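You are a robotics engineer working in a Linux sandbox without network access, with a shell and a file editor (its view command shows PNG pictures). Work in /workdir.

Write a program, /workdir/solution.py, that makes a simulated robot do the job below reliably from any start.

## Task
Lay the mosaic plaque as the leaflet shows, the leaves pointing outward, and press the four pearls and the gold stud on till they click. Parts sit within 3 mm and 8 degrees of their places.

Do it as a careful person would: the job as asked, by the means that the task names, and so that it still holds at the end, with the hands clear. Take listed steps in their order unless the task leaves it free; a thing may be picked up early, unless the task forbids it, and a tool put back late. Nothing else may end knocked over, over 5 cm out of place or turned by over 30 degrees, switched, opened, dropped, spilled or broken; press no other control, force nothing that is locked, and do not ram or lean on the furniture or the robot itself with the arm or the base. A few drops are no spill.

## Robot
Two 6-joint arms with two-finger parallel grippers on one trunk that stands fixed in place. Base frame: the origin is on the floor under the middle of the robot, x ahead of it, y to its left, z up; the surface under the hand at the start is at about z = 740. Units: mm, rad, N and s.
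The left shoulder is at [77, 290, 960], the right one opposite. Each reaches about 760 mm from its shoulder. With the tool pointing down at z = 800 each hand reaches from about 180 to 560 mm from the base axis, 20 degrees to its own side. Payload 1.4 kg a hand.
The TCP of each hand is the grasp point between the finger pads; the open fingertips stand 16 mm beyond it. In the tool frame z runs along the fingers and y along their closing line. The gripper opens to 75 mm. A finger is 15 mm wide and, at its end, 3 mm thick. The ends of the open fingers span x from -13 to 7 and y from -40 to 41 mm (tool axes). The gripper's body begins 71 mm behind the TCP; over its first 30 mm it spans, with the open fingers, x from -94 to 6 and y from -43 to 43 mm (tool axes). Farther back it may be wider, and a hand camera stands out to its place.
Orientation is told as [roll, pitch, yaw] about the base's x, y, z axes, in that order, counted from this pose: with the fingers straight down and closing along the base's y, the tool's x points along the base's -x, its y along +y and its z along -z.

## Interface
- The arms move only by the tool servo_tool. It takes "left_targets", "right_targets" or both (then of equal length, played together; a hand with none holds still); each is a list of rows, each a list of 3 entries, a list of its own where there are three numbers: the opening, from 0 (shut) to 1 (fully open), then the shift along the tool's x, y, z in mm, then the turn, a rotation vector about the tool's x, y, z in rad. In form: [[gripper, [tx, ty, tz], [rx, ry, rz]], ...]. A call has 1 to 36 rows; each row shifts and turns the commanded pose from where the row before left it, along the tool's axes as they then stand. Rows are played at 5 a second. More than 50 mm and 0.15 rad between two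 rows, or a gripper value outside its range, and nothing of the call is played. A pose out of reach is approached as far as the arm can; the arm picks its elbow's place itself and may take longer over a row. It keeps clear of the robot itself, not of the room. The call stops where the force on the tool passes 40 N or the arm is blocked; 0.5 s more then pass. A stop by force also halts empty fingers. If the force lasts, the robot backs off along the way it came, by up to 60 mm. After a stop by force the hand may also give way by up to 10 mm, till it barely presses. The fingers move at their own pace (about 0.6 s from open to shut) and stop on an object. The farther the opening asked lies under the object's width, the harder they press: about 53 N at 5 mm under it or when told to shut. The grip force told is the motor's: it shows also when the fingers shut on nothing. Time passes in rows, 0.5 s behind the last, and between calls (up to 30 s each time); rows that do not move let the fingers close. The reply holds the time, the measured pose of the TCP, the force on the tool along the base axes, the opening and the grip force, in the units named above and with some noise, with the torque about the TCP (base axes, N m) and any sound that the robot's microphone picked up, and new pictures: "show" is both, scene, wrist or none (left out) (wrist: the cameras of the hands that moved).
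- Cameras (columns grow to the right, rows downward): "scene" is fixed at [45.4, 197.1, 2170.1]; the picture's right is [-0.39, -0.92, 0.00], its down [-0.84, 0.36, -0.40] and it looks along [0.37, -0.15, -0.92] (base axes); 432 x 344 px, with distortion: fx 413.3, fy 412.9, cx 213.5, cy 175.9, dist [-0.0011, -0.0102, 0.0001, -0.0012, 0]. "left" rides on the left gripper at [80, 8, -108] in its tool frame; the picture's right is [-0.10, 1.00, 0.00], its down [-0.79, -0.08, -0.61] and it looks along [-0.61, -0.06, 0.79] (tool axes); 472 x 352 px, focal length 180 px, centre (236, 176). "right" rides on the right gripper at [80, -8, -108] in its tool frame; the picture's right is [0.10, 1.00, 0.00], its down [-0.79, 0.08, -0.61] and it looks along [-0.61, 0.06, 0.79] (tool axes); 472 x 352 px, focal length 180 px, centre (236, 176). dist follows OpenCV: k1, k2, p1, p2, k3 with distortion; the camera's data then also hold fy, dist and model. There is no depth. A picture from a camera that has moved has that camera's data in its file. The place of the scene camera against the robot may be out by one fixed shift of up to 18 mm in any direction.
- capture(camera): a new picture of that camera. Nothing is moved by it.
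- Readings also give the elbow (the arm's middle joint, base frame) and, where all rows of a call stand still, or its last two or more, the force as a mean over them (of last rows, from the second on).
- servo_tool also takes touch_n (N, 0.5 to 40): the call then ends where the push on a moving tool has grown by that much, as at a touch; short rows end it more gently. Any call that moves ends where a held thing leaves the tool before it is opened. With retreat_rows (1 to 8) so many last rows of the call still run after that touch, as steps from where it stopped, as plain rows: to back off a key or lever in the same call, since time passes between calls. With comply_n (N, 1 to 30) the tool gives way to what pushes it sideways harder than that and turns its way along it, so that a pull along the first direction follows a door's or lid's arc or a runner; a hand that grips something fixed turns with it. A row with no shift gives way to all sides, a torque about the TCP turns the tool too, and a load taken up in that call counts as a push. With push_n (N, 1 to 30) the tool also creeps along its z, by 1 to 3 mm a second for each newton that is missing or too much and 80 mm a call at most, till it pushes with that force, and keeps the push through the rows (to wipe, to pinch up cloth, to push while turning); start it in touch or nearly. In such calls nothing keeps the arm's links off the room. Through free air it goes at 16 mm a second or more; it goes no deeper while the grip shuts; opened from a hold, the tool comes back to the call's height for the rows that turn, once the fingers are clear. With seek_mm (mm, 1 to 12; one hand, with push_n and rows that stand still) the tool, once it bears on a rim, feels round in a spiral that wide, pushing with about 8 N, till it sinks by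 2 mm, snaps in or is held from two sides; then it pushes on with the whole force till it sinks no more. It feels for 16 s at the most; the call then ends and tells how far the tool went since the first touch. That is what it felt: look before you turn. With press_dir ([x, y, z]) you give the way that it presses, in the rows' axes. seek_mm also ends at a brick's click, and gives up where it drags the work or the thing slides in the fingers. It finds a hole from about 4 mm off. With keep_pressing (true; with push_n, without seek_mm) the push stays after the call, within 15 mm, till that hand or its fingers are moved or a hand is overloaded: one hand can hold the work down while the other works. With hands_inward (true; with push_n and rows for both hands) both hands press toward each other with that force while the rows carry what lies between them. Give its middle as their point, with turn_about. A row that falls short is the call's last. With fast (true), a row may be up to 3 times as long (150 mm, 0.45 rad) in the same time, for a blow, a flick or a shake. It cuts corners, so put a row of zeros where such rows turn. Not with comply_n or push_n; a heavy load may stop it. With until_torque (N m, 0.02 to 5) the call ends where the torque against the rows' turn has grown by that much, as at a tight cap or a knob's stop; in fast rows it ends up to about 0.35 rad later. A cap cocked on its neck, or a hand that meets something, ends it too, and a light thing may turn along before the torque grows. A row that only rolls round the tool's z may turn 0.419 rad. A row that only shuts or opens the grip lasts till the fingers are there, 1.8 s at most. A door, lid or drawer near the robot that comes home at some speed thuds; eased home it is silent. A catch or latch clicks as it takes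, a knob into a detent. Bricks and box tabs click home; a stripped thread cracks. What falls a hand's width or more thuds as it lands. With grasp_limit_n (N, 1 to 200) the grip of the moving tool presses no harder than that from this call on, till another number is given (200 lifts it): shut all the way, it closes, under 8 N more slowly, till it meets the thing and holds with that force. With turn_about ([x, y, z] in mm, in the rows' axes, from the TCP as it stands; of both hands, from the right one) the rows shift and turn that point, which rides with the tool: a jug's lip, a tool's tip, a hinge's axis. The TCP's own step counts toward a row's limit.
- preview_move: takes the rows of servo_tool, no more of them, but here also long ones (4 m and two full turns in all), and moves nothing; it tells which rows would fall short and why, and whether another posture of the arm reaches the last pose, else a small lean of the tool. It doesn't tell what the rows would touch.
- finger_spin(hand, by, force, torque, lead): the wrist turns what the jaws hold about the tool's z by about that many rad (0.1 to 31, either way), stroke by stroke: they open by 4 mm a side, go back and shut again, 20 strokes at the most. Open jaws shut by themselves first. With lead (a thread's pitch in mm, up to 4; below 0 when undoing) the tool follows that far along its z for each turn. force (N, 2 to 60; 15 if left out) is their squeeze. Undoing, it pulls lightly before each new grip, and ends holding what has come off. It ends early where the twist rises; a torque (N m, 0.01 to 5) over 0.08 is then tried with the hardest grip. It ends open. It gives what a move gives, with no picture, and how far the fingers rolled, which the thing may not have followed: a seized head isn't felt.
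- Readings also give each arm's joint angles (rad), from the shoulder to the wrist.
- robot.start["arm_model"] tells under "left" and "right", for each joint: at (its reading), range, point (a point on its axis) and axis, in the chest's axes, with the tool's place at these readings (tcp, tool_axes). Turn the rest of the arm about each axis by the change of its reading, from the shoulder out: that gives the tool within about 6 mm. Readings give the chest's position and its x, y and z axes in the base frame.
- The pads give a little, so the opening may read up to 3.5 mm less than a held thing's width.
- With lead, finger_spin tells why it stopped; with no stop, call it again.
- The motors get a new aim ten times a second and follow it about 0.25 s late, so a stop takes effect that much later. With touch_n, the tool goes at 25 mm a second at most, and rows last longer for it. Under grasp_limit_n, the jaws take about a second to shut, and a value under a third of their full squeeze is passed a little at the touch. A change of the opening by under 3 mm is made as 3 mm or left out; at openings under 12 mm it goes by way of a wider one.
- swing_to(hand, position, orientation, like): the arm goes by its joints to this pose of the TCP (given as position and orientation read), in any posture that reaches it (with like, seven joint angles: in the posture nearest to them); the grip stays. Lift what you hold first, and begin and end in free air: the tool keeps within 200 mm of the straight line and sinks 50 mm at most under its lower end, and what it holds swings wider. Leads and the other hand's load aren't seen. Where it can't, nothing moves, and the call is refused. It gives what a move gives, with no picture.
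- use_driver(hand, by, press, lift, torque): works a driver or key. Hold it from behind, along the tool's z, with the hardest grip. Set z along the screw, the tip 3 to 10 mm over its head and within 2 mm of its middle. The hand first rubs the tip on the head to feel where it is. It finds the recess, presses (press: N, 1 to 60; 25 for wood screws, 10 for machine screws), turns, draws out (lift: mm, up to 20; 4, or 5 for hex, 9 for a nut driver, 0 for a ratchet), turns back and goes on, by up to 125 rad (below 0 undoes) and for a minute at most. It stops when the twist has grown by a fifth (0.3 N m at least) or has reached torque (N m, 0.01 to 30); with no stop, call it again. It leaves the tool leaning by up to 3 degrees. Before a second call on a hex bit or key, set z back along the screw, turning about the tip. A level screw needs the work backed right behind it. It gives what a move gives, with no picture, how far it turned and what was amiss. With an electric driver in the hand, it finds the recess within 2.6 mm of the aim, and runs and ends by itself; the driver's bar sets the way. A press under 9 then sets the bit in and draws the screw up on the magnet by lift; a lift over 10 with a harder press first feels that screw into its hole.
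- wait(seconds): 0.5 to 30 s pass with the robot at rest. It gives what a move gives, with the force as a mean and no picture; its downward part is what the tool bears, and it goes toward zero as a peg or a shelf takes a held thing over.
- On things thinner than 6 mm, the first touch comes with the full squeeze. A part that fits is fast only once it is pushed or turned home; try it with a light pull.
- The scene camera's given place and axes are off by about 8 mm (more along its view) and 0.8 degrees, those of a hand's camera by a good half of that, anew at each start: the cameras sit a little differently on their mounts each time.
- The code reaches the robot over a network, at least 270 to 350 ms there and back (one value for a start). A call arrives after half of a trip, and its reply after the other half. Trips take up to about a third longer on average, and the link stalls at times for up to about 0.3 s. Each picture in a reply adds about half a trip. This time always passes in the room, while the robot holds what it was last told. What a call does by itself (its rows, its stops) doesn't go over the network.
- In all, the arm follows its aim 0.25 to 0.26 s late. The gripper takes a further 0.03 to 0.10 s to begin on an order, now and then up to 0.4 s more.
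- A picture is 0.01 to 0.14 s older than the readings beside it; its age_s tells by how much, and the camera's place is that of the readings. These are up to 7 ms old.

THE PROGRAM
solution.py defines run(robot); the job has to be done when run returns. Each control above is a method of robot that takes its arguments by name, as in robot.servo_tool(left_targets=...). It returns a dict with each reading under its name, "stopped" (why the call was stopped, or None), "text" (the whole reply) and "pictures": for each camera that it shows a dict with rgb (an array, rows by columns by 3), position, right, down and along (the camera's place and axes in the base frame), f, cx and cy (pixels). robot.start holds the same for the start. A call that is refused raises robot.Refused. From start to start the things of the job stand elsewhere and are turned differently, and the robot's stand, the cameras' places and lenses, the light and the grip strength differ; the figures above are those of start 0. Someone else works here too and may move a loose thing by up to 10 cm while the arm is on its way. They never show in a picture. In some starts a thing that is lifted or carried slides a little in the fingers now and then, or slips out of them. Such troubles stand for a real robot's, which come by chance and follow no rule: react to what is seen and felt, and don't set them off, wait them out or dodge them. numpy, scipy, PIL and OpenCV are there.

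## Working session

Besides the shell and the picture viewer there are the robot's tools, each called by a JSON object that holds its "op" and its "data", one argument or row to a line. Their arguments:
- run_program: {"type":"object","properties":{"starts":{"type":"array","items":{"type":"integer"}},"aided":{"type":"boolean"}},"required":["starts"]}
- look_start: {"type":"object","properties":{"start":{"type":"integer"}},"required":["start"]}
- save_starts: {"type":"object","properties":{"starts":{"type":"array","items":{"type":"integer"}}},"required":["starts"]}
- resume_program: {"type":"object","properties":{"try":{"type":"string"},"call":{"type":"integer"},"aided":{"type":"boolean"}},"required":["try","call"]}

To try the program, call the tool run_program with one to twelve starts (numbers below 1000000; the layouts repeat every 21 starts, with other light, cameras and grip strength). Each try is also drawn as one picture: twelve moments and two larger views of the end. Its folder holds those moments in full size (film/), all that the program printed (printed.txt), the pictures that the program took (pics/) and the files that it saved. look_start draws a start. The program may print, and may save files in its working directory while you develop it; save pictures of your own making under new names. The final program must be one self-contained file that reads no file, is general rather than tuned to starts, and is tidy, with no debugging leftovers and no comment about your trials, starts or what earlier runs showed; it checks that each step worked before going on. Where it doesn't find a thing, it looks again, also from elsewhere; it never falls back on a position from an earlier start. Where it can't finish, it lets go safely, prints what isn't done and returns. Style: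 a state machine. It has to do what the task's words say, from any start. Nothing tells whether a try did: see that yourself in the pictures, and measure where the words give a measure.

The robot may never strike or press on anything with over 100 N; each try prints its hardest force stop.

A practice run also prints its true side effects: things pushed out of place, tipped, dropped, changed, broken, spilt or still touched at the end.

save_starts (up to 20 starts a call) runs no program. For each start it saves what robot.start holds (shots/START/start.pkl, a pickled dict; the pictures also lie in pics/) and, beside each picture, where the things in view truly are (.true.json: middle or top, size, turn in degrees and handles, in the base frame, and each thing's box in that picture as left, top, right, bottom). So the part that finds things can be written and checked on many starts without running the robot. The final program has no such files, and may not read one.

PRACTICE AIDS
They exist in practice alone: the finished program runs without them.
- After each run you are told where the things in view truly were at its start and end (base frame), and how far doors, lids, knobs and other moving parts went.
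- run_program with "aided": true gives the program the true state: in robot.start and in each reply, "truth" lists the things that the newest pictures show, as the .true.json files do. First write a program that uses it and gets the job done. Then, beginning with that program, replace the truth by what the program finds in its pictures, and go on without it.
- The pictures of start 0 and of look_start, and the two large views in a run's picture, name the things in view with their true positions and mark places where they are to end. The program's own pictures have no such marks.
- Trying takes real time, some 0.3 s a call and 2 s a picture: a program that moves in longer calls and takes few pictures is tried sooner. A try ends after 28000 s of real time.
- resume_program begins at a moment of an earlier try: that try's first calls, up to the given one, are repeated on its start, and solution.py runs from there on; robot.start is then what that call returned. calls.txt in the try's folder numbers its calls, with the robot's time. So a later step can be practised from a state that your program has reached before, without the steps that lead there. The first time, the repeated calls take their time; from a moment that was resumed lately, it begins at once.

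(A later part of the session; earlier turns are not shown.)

```bash
cd /workdir; cat src/c_fit.py; sed -n 88,98p src/j_job.py
```

```text
# ---------------------------------------------------------------------------
# Fitting shapes to a picture
# ---------------------------------------------------------------------------

GAMMA = 1.5
BLUR = 0.8
NEAR = 15.0


def linear_light(rgb):
    return 160 * (rgb / 160) ** GAMMA


class View:
    """A hand camera's picture, with the camera's pose and a mask of what the hand hides."""

    def __init__(self, picture, camera, tint=1.0):
        self.rgb = (np.asarray(picture["rgb"]) / tint).astype(np.float32)
        self.light = linear_light(self.rgb)
        self.focal = float(picture["f"])
        self.centre = np.array([picture["cx"], picture["cy"]]) - 0.5
        self.size = np.array(self.rgb.shape[1::-1])
        self.camera = camera
        self.hidden = np.zeros(self.rgb.shape[:2], np.uint8)

    def pixels(self, local):
        return local[..., :2] / np.maximum(local[..., 2:], 1e-3) * self.focal + self.centre

    def project(self, points):
        return self.pixels(apply(inverse(self.camera), points))

    def rays(self, pixels):
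        flat = (np.asarray(pixels, float) - self.centre) / self.focal
        return np.concatenate([flat, np.ones(flat.shape[:-1] + (1,))], -1) @ self.camera[:3, :3].T

    def on_plane(self, pixels, z):
        rays = self.rays(pixels)
        return self.camera[:3, 3] + rays * (z - self.camera[2, 3]) / np.minimum(rays[..., 2:], -1e-3)

    def shows(self, points, margin=3):
        local = apply(inverse(self.camera), np.atleast_2d(points))
        pixels = self.pixels(local)
        inside = (local[:, 2] > NEAR) & np.all((pixels > margin) & (pixels < self.size - 1 - margin), 1)
        at = np.clip(np.round(pixels), 0, self.size - 1).astype(int)
        return inside & (self.hidden[at[:, 1], at[:, 0]] == 0)


def clip_near(loop):
    kept = []
    for a, b in zip(loop, np.roll(loop, -1, 0)):
        if a[2] >= NEAR:
            kept.append(a)
        if (a[2] >= NEAR) != (b[2] >= NEAR):
            kept.append(a + (b - a) * (NEAR - a[2]) / (b[2] - a[2]))
    return np.array(kept).reshape(-1, 3)


class Sketch:
    """An enlarged drawing of a part of the picture that tells which face lies at each point."""

    def __init__(self, view, bodies, low, high):
        self.low = low
        self.zoom = float(np.clip(1100 / np.sqrt(np.prod(high - low)), 3, 12))
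        self.image = np.zeros((np.ceil((high - low) * self.zoom).astype(int) + 1)[::-1], np.uint16)
        queue, outlines, first_paint, first_surface, colours = [], [], 1, 1, [np.zeros((1, 3))]
        for index, (shape, place, rank) in enumerate(bodies):
            relative = inverse(view.camera) @ place
            local = apply(relative, shape.vertices)
            flat = self.fixed(view.pixels(local))
            outlines.append((local, flat, local[:, 2].min() < NEAR))
            sight = shape.middles - inverse(relative)[:3, 3]
            distance = np.linalg.norm(sight, axis=1)
            for face in np.flatnonzero(np.sum(sight * shape.normals, 1) < 0):
                queue.append((rank, shape.layer[face], -distance[face], index, face,
                              first_paint + shape.paint[face], first_surface + shape.surface[face]))
            first_paint += len(shape.colours)
            first_surface += shape.surface.max() + 1
            colours.append(shape.colours)
        queue.sort()
        self.number = [np.zeros(len(body[0].loops), int) for body in bodies]
        for number, (_, _, _, index, face, _, _) in enumerate(queue, 1):
            self.number[index][face] = number
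            local, flat, close = outlines[index]
            loops = bodies[index][0].loops[face]
            if close:
                loops = [self.fixed(view.pixels(clip_near(local[loop]))) for loop in loops]
            else:
                loops = [flat[loop] for loop in loops]
            loops = [loop for loop in loops if len(loop) > 2]
            if loops:
                cv2.fillPoly(self.image, loops, number, shift=3)
        self.body = np.array([-1] + [entry[3] for entry in queue])
        self.paint = np.array([0] + [entry[5] for entry in queue])
        self.surface = np.array([0] + [entry[6] for entry in queue])
        self.colours = linear_light(np.concatenate(colours))

    def fixed(self, pixels):
        return np.round(np.clip((pixels - self.low) * self.zoom, -6e4, 6e4) * 8).astype(np.int32)

    def faces_at(self, pixels):
        at = np.round((pixels - self.low) * self.zoom).astype(int)
        return self.image[np.clip(at[..., 1], 0, self.image.shape[0] - 1),
                          np.clip(at[..., 0], 0, self.image.shape[1] - 1)]


def visible_edges(view, bodies, active, margin, most):
    """Edge points of the active bodies that the picture should show, with their normals in it."""
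    found = []
    for index in range(active):
        shape, place, _ = bodies[index]
        points = apply(place, shape.edge_points)
        chosen = np.flatnonzero(view.shows(points))
        pixels = view.project(points[chosen])
        along = view.project(points[chosen] + shape.edge_spans[chosen] @ place[:3, :3].T * 0.1) - pixels
        found.append((np.full(len(chosen), index), chosen, points[chosen], pixels, along * 10))
    body, sample, points, pixels, along = (np.concatenate(part) for part in zip(*found))
    if len(pixels) < 6:
        return None
    sketch = Sketch(view, bodies, pixels.min(0) - margin, pixels.max(0) + margin)
    own = np.concatenate([sketch.number[i][bodies[i][0].edge_face[f[1]]] for i, f in enumerate(found)])
    normals = unit(along[:, ::-1] * (1, -1))
    sides = np.array([sketch.faces_at(pixels + normals * side * 1.6 / sketch.zoom) for side in (-1, 1)])
    inner, outer = sides.max(0), sides.min(0)
    seen = np.flatnonzero((own > 0) & (inner >= own) & (outer < own) & (sketch.surface[inner] == sketch.surface[own])
                          & (sketch.surface[outer] != sketch.surface[own]))
    if len(seen) < 6:
        return None
    run = np.cumsum(np.linalg.norm(along[seen], axis=1))
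    seen = seen[np.unique(np.floor(run / max(1.5, run[-1] / most)), return_index=True)[1]]
    return sketch, body[seen], sample[seen], points[seen], pixels[seen], normals[seen]


def match_edges(view, bodies, active, scale, search, most=450):
    """Slide the expected colours across each edge till they match the picture.

    bodies holds (shape, pose, painting rank); edges are taken from the first `active` of them.
    """
    half, step = 6, 0.5 * scale
    edges = visible_edges(view, bodies, active, 6 * scale, most)
    if edges is None:
        return None
    sketch, body, sample, points, pixels, normals = edges
    count = len(pixels)
    across = np.arange(-half, half + 1) * step
    fine = (np.arange(-44, 44) + 0.5) * step / 4
    spread = np.exp(-0.5 * ((across[:, None] - fine) / np.hypot(BLUR, 0.8 * (scale - 1))) ** 2)
    spread = (spread / spread.sum(1, keepdims=True)).astype(np.float32)
    used, paint = np.unique(np.r_[0, sketch.paint[sketch.faces_at(
        pixels[:, None] + normals[:, None] * fine[:, None])].ravel()], return_inverse=True)
    cover = spread @ np.eye(len(used), dtype=np.float32)[paint[1:].reshape(count, -1)]
    backdrop, cover = cover[..., 0], cover[..., 1:]

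    reach = int(np.ceil(search / step))
    line = np.arange(-half - reach, half + reach + 1) * step
    where = (pixels[:, None] + normals[:, None] * line[:, None]).astype(np.float32)
    image = view.light if scale == 1 else cv2.GaussianBlur(view.light, (0, 0), 0.8 * (scale - 1))
    profile = cv2.remap(image, where, None, cv2.INTER_LINEAR, borderMode=cv2.BORDER_REPLICATE)
    profile = profile @ bodies[0][0].emphasis
    covered = cv2.remap(view.hidden, where, None, cv2.INTER_NEAREST, borderValue=1)[:, reach:-reach] > 0
    weight = (np.cos(np.linspace(-1.25, 1.25, len(across))) ** 2 * ~covered).astype(np.float32)
    weight /= weight.sum(1, keepdims=True) + 1e-6
    windows = np.lib.stride_tricks.sliding_window_view(profile, len(across), 1)

    def without_backdrop(values):
        share = (weight * backdrop)[:, None] @ values / (np.sum(weight * backdrop ** 2, 1) + 1e-4)[:, None, None]
        return values - backdrop[..., None] * share

    nominal = sketch.colours[used[1:]].astype(np.float32) @ bodies[0][0].emphasis
    colours, trust = nominal, np.ones(count, np.float32)
    design = without_backdrop(cover)
    best = np.full(count, reach)
    for attempt in range(2):
        if attempt or search < 2:
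            seen = without_backdrop(windows[np.arange(count), best].transpose(0, 2, 1))
            weighted = (design * (weight * trust[:, None])[..., None]).reshape(-1, len(nominal))
            normal = weighted.T @ design.reshape(-1, len(nominal))
            right = weighted.T @ seen.reshape(-1, 3)
            prior = nominal * np.clip(np.sum(nominal * right, 0) / (np.sum(nominal * (normal @ nominal), 0) + 1), 0.4, 2)
            hold = 0.1 if search < 2 else 2.0
            colours = np.linalg.solve(normal + hold * np.eye(len(nominal)), right + hold * prior).astype(np.float32)
        expected = design @ colours
        energy = np.einsum("nt,ntc->n", weight, expected ** 2)[:, None]
        power = np.einsum("nsct,nt->ns", windows ** 2, weight)
        behind = np.einsum("nsct,nt->nsc", windows, weight * backdrop)
        agreement = np.einsum("nsct,ntc->ns", windows, expected * weight[..., None])
        stiff = 0.02 * energy + 1
        cost = (power - np.sum(behind ** 2, 2) / (np.sum(weight * backdrop ** 2, 1)[:, None] + 1e-4)
                - (agreement + stiff) ** 2 / (energy + stiff) + stiff)
        contrast = power - np.sum(np.einsum("nsct,nt->nsc", windows, weight) ** 2, 2)
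        misfit = (np.maximum(cost, 0) + 40) / (contrast + 40)
        best = np.argmin(misfit + 0.15 * (np.arange(-reach, reach + 1) / reach) ** 2 * (search >= 2), 1)
        best = np.clip(best, 1, 2 * reach - 1)
        before, at, after = (misfit[np.arange(count), best + k] for k in (-1, 0, 1))
        trust = (np.clip(1 - at / 0.7, 0, 1) ** 2).astype(np.float32)
    bend = np.maximum(before + after - 2 * at, 1e-6)
    offset = (best - reach + np.clip((before - after) / (2 * bend), -1, 1)) * step
    sigma = scale * np.sqrt(0.1 ** 2 + 0.06 * at / bend)
    good = (at < 0.6) & (at <= np.minimum(before, after)) & (covered.mean(1) < 0.3)
    return dict(body=body, sample=sample, points=points, pixels=pixels, normals=normals,
                offset=offset, sigma=sigma, good=good, misfit=at, open=covered.mean(1) < 0.3)


def edge_jacobian(view, place, points, normals):
    """How edge points move along their normals when the body takes a step in its own axes."""
    local = apply(inverse(view.camera), points)
    pull = np.c_[normals, -np.sum(normals * local[:, :2], 1) / local[:, 2]] * view.focal / local[:, 2:]
    pull = pull @ view.camera[:3, :3].T @ place[:3, :3]
    return np.c_[pull, np.cross(apply(inverse(place), points), pull)]


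class Fit:
    """A fitted pose, with the picture's information and remaining pull on it, and how well the edges agree."""

    def __init__(self, place, information=np.zeros((6, 6)), pull=np.zeros(6), score=0.0, count=0, misfit=1.0):
        self.pose, self.information, self.pull = place, information, pull
        self.score, self.count, self.misfit = score, count, misfit


COARSE = ((2, 7), (1.5, 4), (1, 2.5), (1, 1.5), (1, 1.5))
FINE = ((1, 3), (1, 1.5), (1, 1.5))
WIDE = ((4, 22), (4, 14), (3, 9)) + COARSE


def fit_pose(sights, guess, slack, stages=FINE, others=(), rank=1, prior=None):
    """Refine a body's pose in one or more (view, shape) pairs.

    slack holds how far the pose may be off the prior (or the guess), in the body's axes: three shifts
    and three turns, or their covariance. others are (shape, pose, rank) of the things around it.
    """
    place = guess
    prior = guess if prior is None else prior
    stiffness = np.linalg.inv(np.diag(np.square(slack)) if np.ndim(slack) == 1 else slack)
    for scale, search in stages:
        matches = [(view, match_edges(view, [(shape, place, rank), *others], 1, scale, search))
                   for view, shape in sights]
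        matches = [(view, m) for view, m in matches if m is not None]
        if not matches:
            return Fit(guess)
        jacobian = np.concatenate([edge_jacobian(view, place, m["points"], m["normals"]) for view, m in matches])
        offset, sigma, good, misfit, exposed = (np.concatenate([m[key] for _, m in matches])
                                                for key in ("offset", "sigma", "good", "misfit", "open"))
        away = pose_step(inverse(prior) @ place)
        step = np.zeros(6)
        for width in np.geomspace(search, 0.45 * scale, 6):
            rest = offset - jacobian @ step
            weight = good / (1 + (rest / width) ** 2) ** 2 / (2 * sigma) ** 2
            information = jacobian.T @ (jacobian * weight[:, None])
            step = np.linalg.solve(information + stiffness, jacobian.T @ (weight * offset) - stiffness @ away)
        place = place @ step_pose(step)
    agree = good & (np.abs(offset - jacobian @ step) < 0.7)
    total = max(exposed.sum(), 1)
    return Fit(place, information, stiffness @ (away + step), agree.sum() / total, int(agree.sum()),
               np.where(agree, misfit, 0.7)[exposed].sum() / total)

        raise Trouble(f"the {arm.side} arm has no view of {point.round()}")
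    return hands[np.argmin(costs)]


class Job:
    """The state machine: each state is a method that returns the next one."""

    def __init__(self, robot):
        self.world = World()
        self.scout = Scout(self.world)
        self.arms = {side: Arm(robot, side, self.world) for side in SHOULDERS}
```

```bash
cd /workdir; cat src/e_world.py; cat dev/hooks.py dev/n.sh dev/res.py dev/ed.py dev/show.py dev/t46.py
```

```text
# ---------------------------------------------------------------------------
# One Kalman filter for the errors of both arms and the poses of all things
# ---------------------------------------------------------------------------

MOUNTS = {"left": step_pose((79.89, 7.85, -108.07, -0.4965, -0.5472, 1.6016)),
          "right": step_pose((79.85, -7.75, -107.66, -0.533, -0.4836, 1.4153))}
OFFSET, ROOT, MOUNT, FLEX, RIPPLE = (slice(6 * k, 6 * k + 6) for k in range(5))
STRETCH = 30
ARM_SPREAD = np.array([0.05] * 6 + [22, 22, 15, 0.02, 0.02, 1e-6] + [4, 4, 5, 0.008, 0.008, 0.008]
                      + [1e-6, 0.0004, 0.001, 0.005, 0.015, 1e-6] + [0.0008, 0.0008, 0.0012, 0.002, 0.002, 0.002] + [0.07])
USUAL_FLEX = np.array([0, 0.0006, 0.0006, 0.008, 0.025, 0])
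# A nearly stretched arm falls short of its readings: the elbow stays more bent, the hand keeps its direction.
FOLDING = np.array([0, -0.49, 1, -0.51, 0, 0])
ELBOWS = np.linspace(-1.12, 1.6, 273)


def stretch_of(elbow):
    return np.exp(np.minimum((-1 - elbow) / 0.115, 1.1))


def gravity_torques(side, joints):
    tool, points, axes = arm_chain(side, joints)
    middles = np.r_[(points[:5] + points[1:6]) / 2, [apply(tool, (-40, 0, -95))]]
    return np.array([9.81e-3 * np.cross(UP, LINK_MASSES[j:] @ (middles[j:] - points[j])) @ axes[j] for j in range(6)])


class Thing:
    """A part whose pose the filter follows."""

    def __init__(self, kind, place, span=None):
        self.kind, self.pose, self.span = kind, place, span
        self.shape = SHAPES[kind]
        self.placed = self.levelled = False
        self.trust, self.last_view = 1, None

    @property
    def position(self):
        return self.pose[:3, 3]

    @property
    def lying(self):
        return self.kind in CAP_RADII and abs(self.pose[2, 2]) < 0.6


class World:
    """Tells where a hand's camera truly is at given joint readings, and where the things are."""

    def __init__(self):
        size = len(ARM_SPREAD)
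        self.spans = {"left": np.arange(size), "right": size + np.arange(size)}
        self.errors = {side: np.zeros(size) for side in self.spans}
        self.covariance = np.diag(np.tile(ARM_SPREAD, 2) ** 2)
        self.last_joints = {side: np.zeros(6) for side in self.spans}
        self.things = []
        for side, errors in self.errors.items():
            errors[FLEX], errors[STRETCH] = USUAL_FLEX, 0.04
            # In the middle of its reach a hand is about where it is read; there the left one defines the filter's frame.
            tool = pose(SHOULDERS[side] + (380, 0, -100), leaning(0, 0))
            rows = self.sensitivity(side, joints_for(side, tool), tool)[:3]
            rows = np.r_[rows, np.eye(2 * size)[self.spans[side][:1]]]
            spread = np.array((0.1, 0.1, 6, 1e-4) if side == "left" else (12, 12, 6, 0.05))
            self.correct(rows, np.diag(1 / spread ** 2), np.zeros(4))

    def add(self, kind, place, spread):
        thing = Thing(kind, place, len(self.covariance) + np.arange(6))
        self.covariance = np.pad(self.covariance, (0, 6))
        self.things.append(thing)
        self.loosen([thing], spread)
        return thing

    def remove(self, thing):
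        self.things.remove(thing)
        self.covariance = np.delete(np.delete(self.covariance, thing.span, 0), thing.span, 1)
        for other in self.things:
            other.span = other.span - 6 * (other.span > thing.span)

    def find(self, kind):
        return next((thing for thing in self.things if thing.kind == kind), None)

    def height_doubt(self, thing):
        up = thing.pose[2, :3]
        return np.sqrt(up @ self.covariance[np.ix_(thing.span[:3], thing.span[:3])] @ up)

    def loosen(self, things, spread):
        """Allow for the things having moved together by about this much, in the first one's axes."""
        span = np.concatenate([thing.span for thing in things])
        shared = np.concatenate([twist_map(inverse(thing.pose) @ things[0].pose) for thing in things]) * spread
        self.covariance[np.ix_(span, span)] += shared @ shared.T

    def tie(self, thing, carrier, offset, spread):
        """Take in that the thing sits on its carrier at the given offset."""
        rows = np.zeros((6, len(self.covariance)))
        rows[:, thing.span], rows[:, carrier.span] = np.eye(6), -twist_map(inverse(offset))
        information = np.diag(1 / np.square(spread))
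        self.correct(rows, information, information @ pose_step(inverse(thing.pose) @ carrier.pose @ offset))

    def root(self, side):
        shoulder = pose(SHOULDERS[side])
        return shoulder @ step_pose(self.errors[side][ROOT]) @ inverse(shoulder)

    def mount(self, side):
        return MOUNTS[side] @ step_pose(self.errors[side][MOUNT])

    def joint_errors(self, side, joints):
        errors = self.errors[side]
        return (errors[OFFSET] + errors[RIPPLE] + errors[FLEX] * gravity_torques(side, joints + errors[OFFSET])
                + errors[STRETCH] * stretch_of(joints[2]) * FOLDING)

    def camera(self, side, joints):
        return self.root(side) @ tool_at(side, joints + self.joint_errors(side, joints)) @ self.mount(side)

    def rough_joints(self, side, cameras):
        """The readings at which the camera stands at each of the given poses, leaving out the arm's sag and stretch."""
        return joints_for(side, inverse(self.root(side)) @ cameras @ inverse(self.mount(side))) - self.errors[side][OFFSET]

    def elbows(self, side):
        """The elbow's readings, as far as the arm's reach grows with them, and the angles that they stand for."""
        bent = ELBOWS + self.errors[side][STRETCH] * stretch_of(ELBOWS)
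        first = np.argmax(np.diff(bent) > 0.25 * np.diff(ELBOWS))
        return ELBOWS[first:], bent[first:]

    def joints(self, side, camera):
        joints = rough = self.rough_joints(side, camera)
        readings, bent = self.elbows(side)
        for _ in range(2):
            stretch = self.errors[side][STRETCH] * stretch_of(joints[2]) * FOLDING
            wanted = rough + self.errors[side][OFFSET] - self.joint_errors(side, joints) + stretch
            joints = wanted + (np.interp(wanted[2], bent, readings) - wanted[2]) * FOLDING
        return joints

    def arrive(self, side, joints):
        """The small errors that vary with posture are forgotten as the arm moves on."""
        kept = 0.93 * np.exp(-np.linalg.norm(joints - self.last_joints[side]) / 0.25)
        self.last_joints[side] = joints
        span = self.spans[side][RIPPLE]
        self.errors[side][RIPPLE] *= kept
        self.covariance[span] *= kept
        self.covariance[:, span] *= kept
        self.covariance[span, span] += (1 - kept ** 2) * ARM_SPREAD[RIPPLE] ** 2
        self.covariance[self.spans[side], self.spans[side]] += (0.004 * ARM_SPREAD) ** 2
        stretch = self.spans[side][STRETCH]
        self.covariance[stretch, stretch] += (1 - kept) * (0.003 + 0.15 * abs(self.errors[side][STRETCH])) ** 2

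    def sensitivity(self, side, joints, place, thing=None):
        """How a thing at this place seems to move, in its own axes, with each of the filter's errors."""
        _, points, axes = arm_chain(side, joints + self.joint_errors(side, joints))
        turns = np.c_[np.cross(points[:6], axes), axes].T
        twists = np.c_[turns, twist_map(pose(SHOULDERS[side])), twist_map(self.camera(side, joints)),
                       turns * gravity_torques(side, joints + self.errors[side][OFFSET]), turns,
                       turns @ FOLDING * stretch_of(joints[2])]
        result = np.zeros((6, len(self.covariance)))
        result[:, self.spans[side]] = -twist_map(inverse(place)) @ twists
        if thing:
            result[:, thing.span] = np.eye(6)
        return result

    def doubt(self, side, joints, place, thing=None):
        """The covariance of a thing's pose as seen from a hand's camera."""
        rows = self.sensitivity(side, joints, place, thing)
        return rows @ self.covariance @ rows.T

    def correct(self, rows, information, pull):
        """Take in a measurement of rows @ errors, given by its information matrix and vector."""
        cross = self.covariance @ rows.T
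        gain = cross @ np.linalg.inv(np.eye(len(rows)) + information @ rows @ cross)
        self.covariance -= gain @ information @ cross.T
        self.covariance = (self.covariance + self.covariance.T) / 2
        self.shift(gain @ pull)

    def shift(self, change):
        for side, span in self.spans.items():
            self.errors[side] += change[span]
        for thing in self.things:
            thing.pose = thing.pose @ step_pose(change[thing.span])

    def observe(self, side, joints, thing, fit, noise):
        """Take in a fit made with the camera where the filter has it; noise covers the fit's bias."""
        seen = inverse(self.camera(side, joints)) @ fit.pose
        soften = np.linalg.inv(np.eye(6) + fit.information @ noise)
        information, pull = soften @ fit.information, soften @ fit.pull
        change = np.zeros(len(self.covariance))
        for last in (False, False, True):
            rows = self.sensitivity(side, joints, thing.pose, thing)
            rest = pose_step(inverse(thing.pose) @ self.camera(side, joints) @ seen) + rows @ change
            self.shift(-change)
            if last:
                return self.correct(rows, information, information @ rest + pull)
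            cross = self.covariance @ rows.T
            change = cross @ np.linalg.solve(np.eye(6) + information @ rows @ cross, information @ rest + pull)
            self.shift(change)

    def observe_mount(self, side, mount, spread):
        rows = np.eye(len(self.covariance))[self.spans[side][MOUNT]]
        information = np.diag(1 / np.square(spread))
        self.correct(rows, information, information @ pose_step(inverse(self.mount(side)) @ mount))

    def level(self, thing, height):
        """Take in that the thing stands flat, or a cap lies on its side, on ground of the given height."""
        axes = thing.pose[:3, :3]
        rows = np.zeros((3, len(self.covariance)))
        rows[2, thing.span[:3]] = axes[2]
        if thing.lying:
            rows[0, thing.span[3:]] = -axes[2, 1], axes[2, 0], 0
            rest = -axes[2, 2], 0, height + CAP_RADII[thing.kind] - thing.position[2]
        else:
            rows[:2, thing.span[3:]] = axes[:2]
            rest = *np.cross(axes[:, 2], UP)[:2], height - thing.position[2]
        information = np.diag(1 / np.square([0.002, 0.002, 0.3]))
        self.correct(rows, information, information @ rest)


# ---- development hooks ----
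import pickle, time, traceback, base64, zlib, io
np.set_printoptions(precision=2, suppress=True, linewidth=200)
LOG = dict(calls=[], notes=[], views=[], states=[])
class Spy:
    def __init__(s, robot): s.robot, s.start, s.Refused = robot, robot.start, robot.Refused; LOG['start'] = robot.start
    def __getattr__(s, name):
        def call(**kw):
            try: r = getattr(s.robot, name)(**kw)
            except s.Refused as e: LOG['calls'].append((name, kw, str(e))); raise
            LOG['calls'].append((name, kw, r))
            extra = [l for l in r['text'].split('\n') if not l.startswith(('left_', 'right_', 'chest', 't:', 'head pan', 'left joints', 'right joints', 'picture', 'stops so far')) and l.strip()]
            if extra: note('!', *extra)
            return r
        return call
def note(*a):
    LOG['notes'].append('%d ' % len(LOG['calls']) + ' '.join('%.2f' % x if isinstance(x, float) else str(x) for x in a))
def dump_job(job):
    class P(pickle.Pickler):
        def persistent_id(s, o):
            if isinstance(o, Spy): return 'robot'
            if isinstance(o, View): return 'none'
            if isinstance(o, Shape): return next((k for k in SHAPES if SHAPES[k] is o), 'covered' if o is COVERED_BASE else 'none')
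            if isinstance(o, type) and o.__name__ in globals() and globals()[o.__name__] is o and o.__module__ == __name__: return 'class ' + o.__name__
            if isinstance(o, dict) and 'text' in o: return 'reply'
    b = io.BytesIO(); P(b).dump(job); return zlib.compress(b.getvalue())
def load_job(data, robot):
    class U(pickle.Unpickler):
        def persistent_load(s, k):
            return globals()[k[6:]] if k.startswith('class ') else {'robot': robot, 'none': None, 'covered': COVERED_BASE, 'reply': robot.start, **SHAPES}[k]
    return U(io.BytesIO(zlib.decompress(data))).load()
_study = Job.study
def study(self, view, *a, **k):
    arm = view.arm; load = arm.load; before = load and load.grip; r = _study(self, view, *a, **k)
    LOG['views'].append(dict(call=len(LOG['calls']), side=arm.side, state=LOG['states'][-1][1], camera=view.camera, mount=arm.mount, gap=view.gap, tint=np.median(arm.tints[:12], 0),
        parts=[(t.kind, t.pose, t.last_view is view) for t in self.scout.parts()], load=load and (load.kind, load.grip, load.__dict__.setdefault('taken', before))))
    if load and hasattr(load, 'fit'): note('  load %.2f/%d' % (load.fit.score, load.fit.count), pose_step(inverse(load.taken) @ load.grip) * [1, 1, 1, 57, 57, 57])
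    return r
Job.study = study
_move = Arm.move
def move(self, *hands, **k):
    self.wanted = hands[-1]; return _move(self, *hands, **k)
Arm.move = move
def off(self): return (self.load_offset() * [1, 1, 1, 57, 57, 57]).round(1)
_lower = Job.lower
def lower(self, attempt, *a):
    h = off(self); _lower(self, attempt, *a); note('lower', attempt, off(self)[[0, 1, 2, 5]])
Job.lower = lower
_sits = Scout.sits
def sits(self, view, seat):
    LAST.clear(); r = _sits(self, view, seat)
    if LAST:
        f = min(LAST[1:], key=lambda f: f.misfit); d = inverse(self.laid_poses()[seat]) @ f.pose
        note('sits', seat.kind[:2], r, '%.0f/%.0f z%.1f t%.0f' % (100 * f.score, 100 * LAST[0].score, d[2, 3], 57 * tilt_of(d)))
    return r
Scout.sits = sits
LAST = []; _fit_pose = fit_pose
def fit_pose(*a, **k):
    LAST.append(_fit_pose(*a, **k)); del LAST[:-10]; return LAST[-1]
STOP_AT = None
def drive(self, state=None):
    state = state or self.calibrate
    while state:
        LOG['states'].append((len(LOG['calls']), state.__name__, dump_job(self) if state.__name__ in ('choose', 'insert', 'press') else None))
        note('>', state.__name__, self.arm.side[0], getattr(self, 'kind', None), 't=%.0f' % self.arm.reply['t'])
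        if STOP_AT and STOP_AT(self, state.__name__): break
        state = self.step(state)
_print = print
def print(*a):
    note('PRINT', *a); _print(*a)
RESUME = None
def FIX(job): pass
def run(robot):
    t0 = time.process_time(); spy = Spy(robot)
    try:
        job = load_job(base64.b64decode(RESUME[1]), spy) if RESUME else Job(spy)
        FIX(job)
        drive(job, getattr(job, RESUME[0]) if RESUME else None)
    except Exception: note(traceback.format_exc()); print(traceback.format_exc()[-600:])
    print('calls %d views %d cpu %.0f' % (len(LOG['calls']), len(LOG['views']), time.process_time() - t0))
    pickle.dump(LOG, open('log.pkl', 'wb')); open('notes.txt', 'w').write('\n'.join(LOG['notes']) + '\n')
#!/bin/sh
# compact notes of a run: n.sh RUN [from] [to]
f=$(ls -d /workdir/runs/*$1 | tail -1)/notes.txt
grep -v "  load\|! stops so far" $f | awk -v a=${2:-0} -v b=${3:-99999} '($1+0>=a && $1+0<=b) || $1 !~ /^[0-9]+$/' | sed -E 's/ +/ /g; s/\[ /[/g; s/ t=[0-9]+//; s/hand out of reach, approached as far as the arm can: row [0-9]+ //; s/; the commanded pose is now the measured one//; s/ stops so far: [0-9]+//' | awk '$2==">"{ if ($3=="choose") printf "\n%s %s:", $1, $5; else printf " %s%s%s", substr($3,1,6), $4=="l"?"<":">", $1; next} {printf " {%s}", $0}' | cut -c1-${W:-700}; echo
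# usage: res.py RUN call state expfile...  -> builds solution.py that resumes there
import sys,pickle,glob,base64,subprocess
run,call,state=sys.argv[1],int(sys.argv[2]),sys.argv[3]
d=sorted(glob.glob(f'/workdir/runs/*{run}'))[-1]; L=pickle.load(open(d+'/log.pkl','rb'))
c,n,data=[s for s in L['states'] if s[0]==call and s[1]==state][0]
open('/workdir/exp/_r.py','w').write('\nRESUME=(%r,%r)\n'%(state,base64.b64encode(data).decode()))
subprocess.run(['./build.sh','dev/hooks.py',*sys.argv[4:],'exp/_r.py'],cwd='/workdir'); print(d,len(data))
def sub(f,a,b,n=1):
    f=f if '/' in f else '/workdir/src/'+f
    s=open(f).read(); assert a in s,(f,a[:80]); open(f,'w').write(s.replace(a,b,n))
def between(f,a,b,new):
    f=f if '/' in f else '/workdir/src/'+f
    s=open(f).read(); i=s.index(a); j=s.index(b,i+1) if b else len(s); open(f,'w').write(s[:i]+new+s[j:])
# usage: show.py run [first last step] [zoom] [crop]   -> v/a.png overlays of logged views
from c2 import *
def load(run):
    import glob
    d=sorted(glob.glob(f'/workdir/runs/*{run}'))[-1]; return pickle.load(open(d+'/log.pkl','rb'))
class FakeArm(Arm):
    def __init__(s,side,mount): s.side,s.mount=side,mount
def view_of(L,e):
    r=L['calls'][e['call']-1][2]; v=View(r['pictures'][e['side']],e['camera'],e['tint']); v.gap=e['gap']; v.arm=FakeArm(e['side'],e['mount']); v.arm.mask_hand(v); v.reply=r; v.hand=e['camera']@inverse(e['mount']); return v
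def bodies_of(v,e):
    B=[(SHAPES[k],P,1) for k,P,_ in e['parts']]
    if e['load']: B.append((SHAPES[e['load'][0]],v.hand@e['load'][1],2))
    return B
def sheet(L,calls,z=1.5,crop=0,cols=None,draw=True,out='v/a.png'):
    ims=[];lab=[]
    for e in L['views']:
        if e['call'] in calls:
            v=view_of(L,e); B=bodies_of(v,e) if draw else []
            im=overlay(v,B,z,crop=crop,at=apply(v.hand,[8,0,18])) if crop else overlay(v,B,z)[int(112*z):]
            ims.append(im); lab.append('%d %s %s'%(e['call'],e['side'][0],e['state']))
    mont(ims,cols or max(1,1600//ims[0].shape[1]),out,1,lab)
if __name__=='__main__':
    a=sys.argv; calls=eval('np.r_['+a[2]+']')
    sheet(load(a[1]),calls,float(a[3]) if len(a)>3 else 1.1,int(a[4]) if len(a)>4 else 0,draw=len(a)<6)
def job_at(L,call,state=None):
    import zlib,io,c2
    data=[s for s in L['states'] if s[0]==call and s[2] and state in (None,s[1])][-1][2]; st=L['calls'][call-1][2]
    class U(pickle.Unpickler):
        def persistent_load(s,k): return getattr(c2,k[6:]) if k.startswith('class ') else {'robot':Stub(st),'none':None,'covered':COVERED_BASE,'reply':st,**SHAPES}[k]
    return U(io.BytesIO(zlib.decompress(data))).load()
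from c2 import *
KN={'plaque base':'base','mosaic lattice':'lattice','corner pearl':'pearl'}
for s in range(20):
    st=pickle.load(open(f'/workdir/shots/{s}/start.pkl','rb')); J=Job(Stub(st)); J.scout.woodness[:]=1
    T=true_things(s); things=[]
    for t in T:
        k=KN.get(t['name']) or ('stud' if 'stud' in t['name'] else t['name'].split()[0])
        if k not in SHAPES: continue
        c=np.array(t['centre']); y=np.radians(t['yaw'])
        if k=='base': B=J.world.add(k,flat_pose(c[0],c[1],758,y),np.ones(6)); continue
        things.append((k,c,y,np.radians(t['tilt'])))
    lat=J.world.add('lattice',B.pose.copy(),np.ones(6)); lat.placed=True
    def P(k,c,y,tilt,d): return pose(c,rotation(np.array([np.cos(d),np.sin(d),0])*tilt)@rotation(UP*y))@pose(-SHAPES[k].middle)
    objs=[J.world.add(k,P(k,c,y,t,0),np.ones(6)) if k!='lattice' else Thing(k,P(k,c,y,t,0)) for k,c,y,t in things]
    out=[];t0=time.time()
    for kind in ORDER:
        pl=J.planner(kind); row=[]
        for o,(k,c,y,t) in zip(objs,things):
            if k!=kind: continue
            cs=[]
            for d in (np.arange(6)*np.pi/3 if t>.05 else [0]):
                o.pose=P(k,c,y,t,d); cs.append(pl.pick({o:0},0)[0])
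            row.append('%.0f'%cs[0] if len(cs)==1 else '(%.0f° %.0f-%.0f i%d)'%(57*t,min(cs),max([c for c in cs if c<1e9]+[0]),np.isinf(cs).sum()))
        out.append(kind[:2]+':'+','.join(row))
    print(s,' '.join(out),'%.0fs'%(time.time()-t0),flush=True)
```

```bash
cd /workdir; ls runs | tail -12; W=1500 sh dev/n.sh 023_start37 30 200 2>/dev/null || ls runs/023*
```

```text
020_start2
020_start3
020_start5
021_start2
021_start5
022_start0
023_start21
023_start22
023_start28
023_start30
023_start33
023_start37
 carry<30 insert<32 {34 lower 0 [-0.1 -0.4 2.8 0. ]} releas<34
35 lattice: approa<35 grasp<36 carry<38 insert<39 {41 lower 0 [0.7 0.1 1.5 -0.1]} press<41 {43 ! heard: snap} releas<44
45 pearl: approa<45 grasp<46 carry<48 insert<49 {51 lower 0 [-0.6 0.8 4.9 -0.1]} {54 lower 1 [-2.2 0.3 5.2 0.7]} {58 lower 2 [-1.5 -0.5 5.6 -0.8]} {61 lower 3 [-0.2 -0.6 5.3 -0. ]} {65 lower 4 [-2.5 -0.6 5.3 -0.2]} {66 PRINT insert: the pearl does not go in} recove<66 carry<68 set_do<68
71 pearl: find_d<71
73 pearl: approa<74 grasp<75 carry<77 insert<78 {80 lower 0 [0.6 -0.2 1.3 -0.1]} press<80 {81 ! heard: snap} releas<82
83 pearl: approa<83 grasp<84 carry<86 insert<87 {89 lower 0 [0.1 0. 7.6 -0. ]} {92 lower 1 [-0.7 0. 3.7 0.8]} press<93 {98 PRINT press: the pearl did not click on} recove<98 carry<100 insert<101 {103 lower 0 [0.1 0.4 12.8 -0.3]} {107 lower 1 [-0.3 -1.4 13.8 0.7]} {111 lower 2 [-0.6 -1.6 14.1 -1. ]} {115 lower 3 [-1. -1.2 14.3 0. ]} {119 lower 4 [-1.4 -1. 14.3 -0.3]} {120 PRINT insert: the pearl does not go in} recove<120 carry<122 set_do<122
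125 pearl: find_d<125
126 pearl: approa>126
127 pearl: approa>127 grasp>128 carry>130 insert>131 {133 lower 0 [1. -0.3 1.9 0. ]} press>133 {135 ! heard: snap} releas>136
137 pearl: approa<138 {140 PRINT approach: the pearl is not where it was} recove<140
142 pearl: approa>143
144 pearl: approa<145 {147 PRINT approach: the pearl is not where it was} recove<147
149 pearl: approa>150 {151 PRINT approach: the pearl is not where it was} recove>151
153 pearl: approa<154 {156 PRINT approach: the pearl is not where it was} recove<156
158 pearl: approa>159 {160 PRINT approach: the pearl is not where it was} recove>160
162 pearl: approa<163 {165 PRINT approach: the pearl is not where it was} recove<165
167 pearl: search<167
169 pearl: search>169
171 pearl: search<171
172 pearl: search<172
173 pearl: search<173
175 pearl: search>175
177 pearl: search<177
179 pearl: search>179
180 pearl: search>180
182 pearl: search<182
183 pearl: search<183
185 pearl: search>185
187 pearl: search<187
189 pearl: approa<190 {192 PRINT approach: the pearl is not where it was} recove<192
194 pearl: approa<194 {196 PRINT approach: the pearl is not where it was} recove<196
198 pearl: approa<198 {199 PRINT approach: the pearl is not where it was} recove<199
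```

```bash
cd /workdir; W=300 sh dev/n.sh 023_start37 200 330 | head -60; cd dev; python3 show.py 023_start37 46,48,49,50,52,53,55,56,57,59,60,86,87,88,90,91,93,100,101,102 4 45
```

```text
201 pearl: approa>202 {204 PRINT approach: the pearl is not where it was} recove>204
206 pearl: approa>206 {208 PRINT approach: the pearl is not where it was} recove>208
210 pearl: search>210
211 pearl: approa>211
212 pearl: approa<213 {215 PRINT approach: the pearl is not where it was} recove<215
217 pearl: search<217
219 pearl: search<219
221 pearl: approa<222 {224 PRINT approach: the pearl is not where it was} recove<224
226 pearl: search<226
229 pearl: approa>229 {231 PRINT approach: the pearl is not where it was} recove>231
233 pearl: search>233
235 pearl: search<235
237 pearl: search>237
238 pearl: search>238
240 pearl: search<240
242 pearl: approa<243
245 pearl: approa>246 grasp>247 carry>249 set_do>249
252 pearl: find_d>252
252 pearl: approa>252
253 pearl: approa<254 grasp<256 carry<258 insert<260 {262 lower 0 [0.2 0.2 2.6 -0. ]} press<263 {264 ! heard: snap} releas<265
266 pearl: approa>267 grasp>268 carry>270 insert>271 {274 lower 0 [0. -0.6 -0.5 0.1]} releas>274 {275 sits pe 1 92/90 z0.2 t1}
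275 pegged: approa>275 grasp>276 carry>278 insert>279 {280 lower 0 [0.4 0. -1.3 0.1]} releas>280 {281 sits da 1 88/89 z1.2 t0}
281 daisy: approa>281 grasp>282 carry>284 insert>285 {286 lower 0 [0.6 -0.4 -0.2 -0.1]} releas>286 {287 sits da 1 89/90 z1.1 t0}
287 daisy: approa>287 grasp>289 carry>291 insert>293 {294 lower 0 [-0.6 -1.2 0.6 -0. ]} releas>294 {295 sits da 1 88/85 z0.6 t1}
295 daisy: approa>295 grasp>296 carry>298 set_do>298
301 daisy: find_d>301
301 daisy: approa<302 grasp<304 carry<306 insert<307 {308 lower 0 [0.6 -0. 0.2 0.1]} releas<308 {309 sits da -1 84/72 z3.1 t2} {310 sits da 1 85/86 z2.9 t2} {311 sits da 1 87/87 z2.2 t1}
311 daisy: approa>312 grasp>313 carry>315 insert>316 {317 lower 0 [0.5 -2.4 4.2 0.1]} {320 lower 1 [0.7 -0.3 -0.9 0.7]} releas>320 {321 sits le 1 93/90 z-0.7 t1}
321 leaf: approa>321 grasp>322 carry>324 insert>325 {328 lower 0 [0.2 0. -0.3 0.1]} releas>328 {329 sits le 1 95/95 z1.0 t1}
329 leaf: approa>329 grasp>330
```

View /workdir/v/a.png

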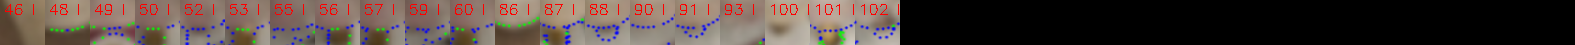

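```bash
cd /workdir/dev; python3 show.py 023_start37 45,46,47,48,49,50,52,53,55,56,57,59,60,83,84,85,86,87,88,90,91,93,100,101,102 4 260; cp ../v/a.png ../v/b.png;  python3 show.py 023_start37 45,46,47,48,49,50,52,53,55,56,57,59,60,83,84,85,86,87,88,90,91,93,100,101,102 4 260 raw
```

```text
(no output)
```

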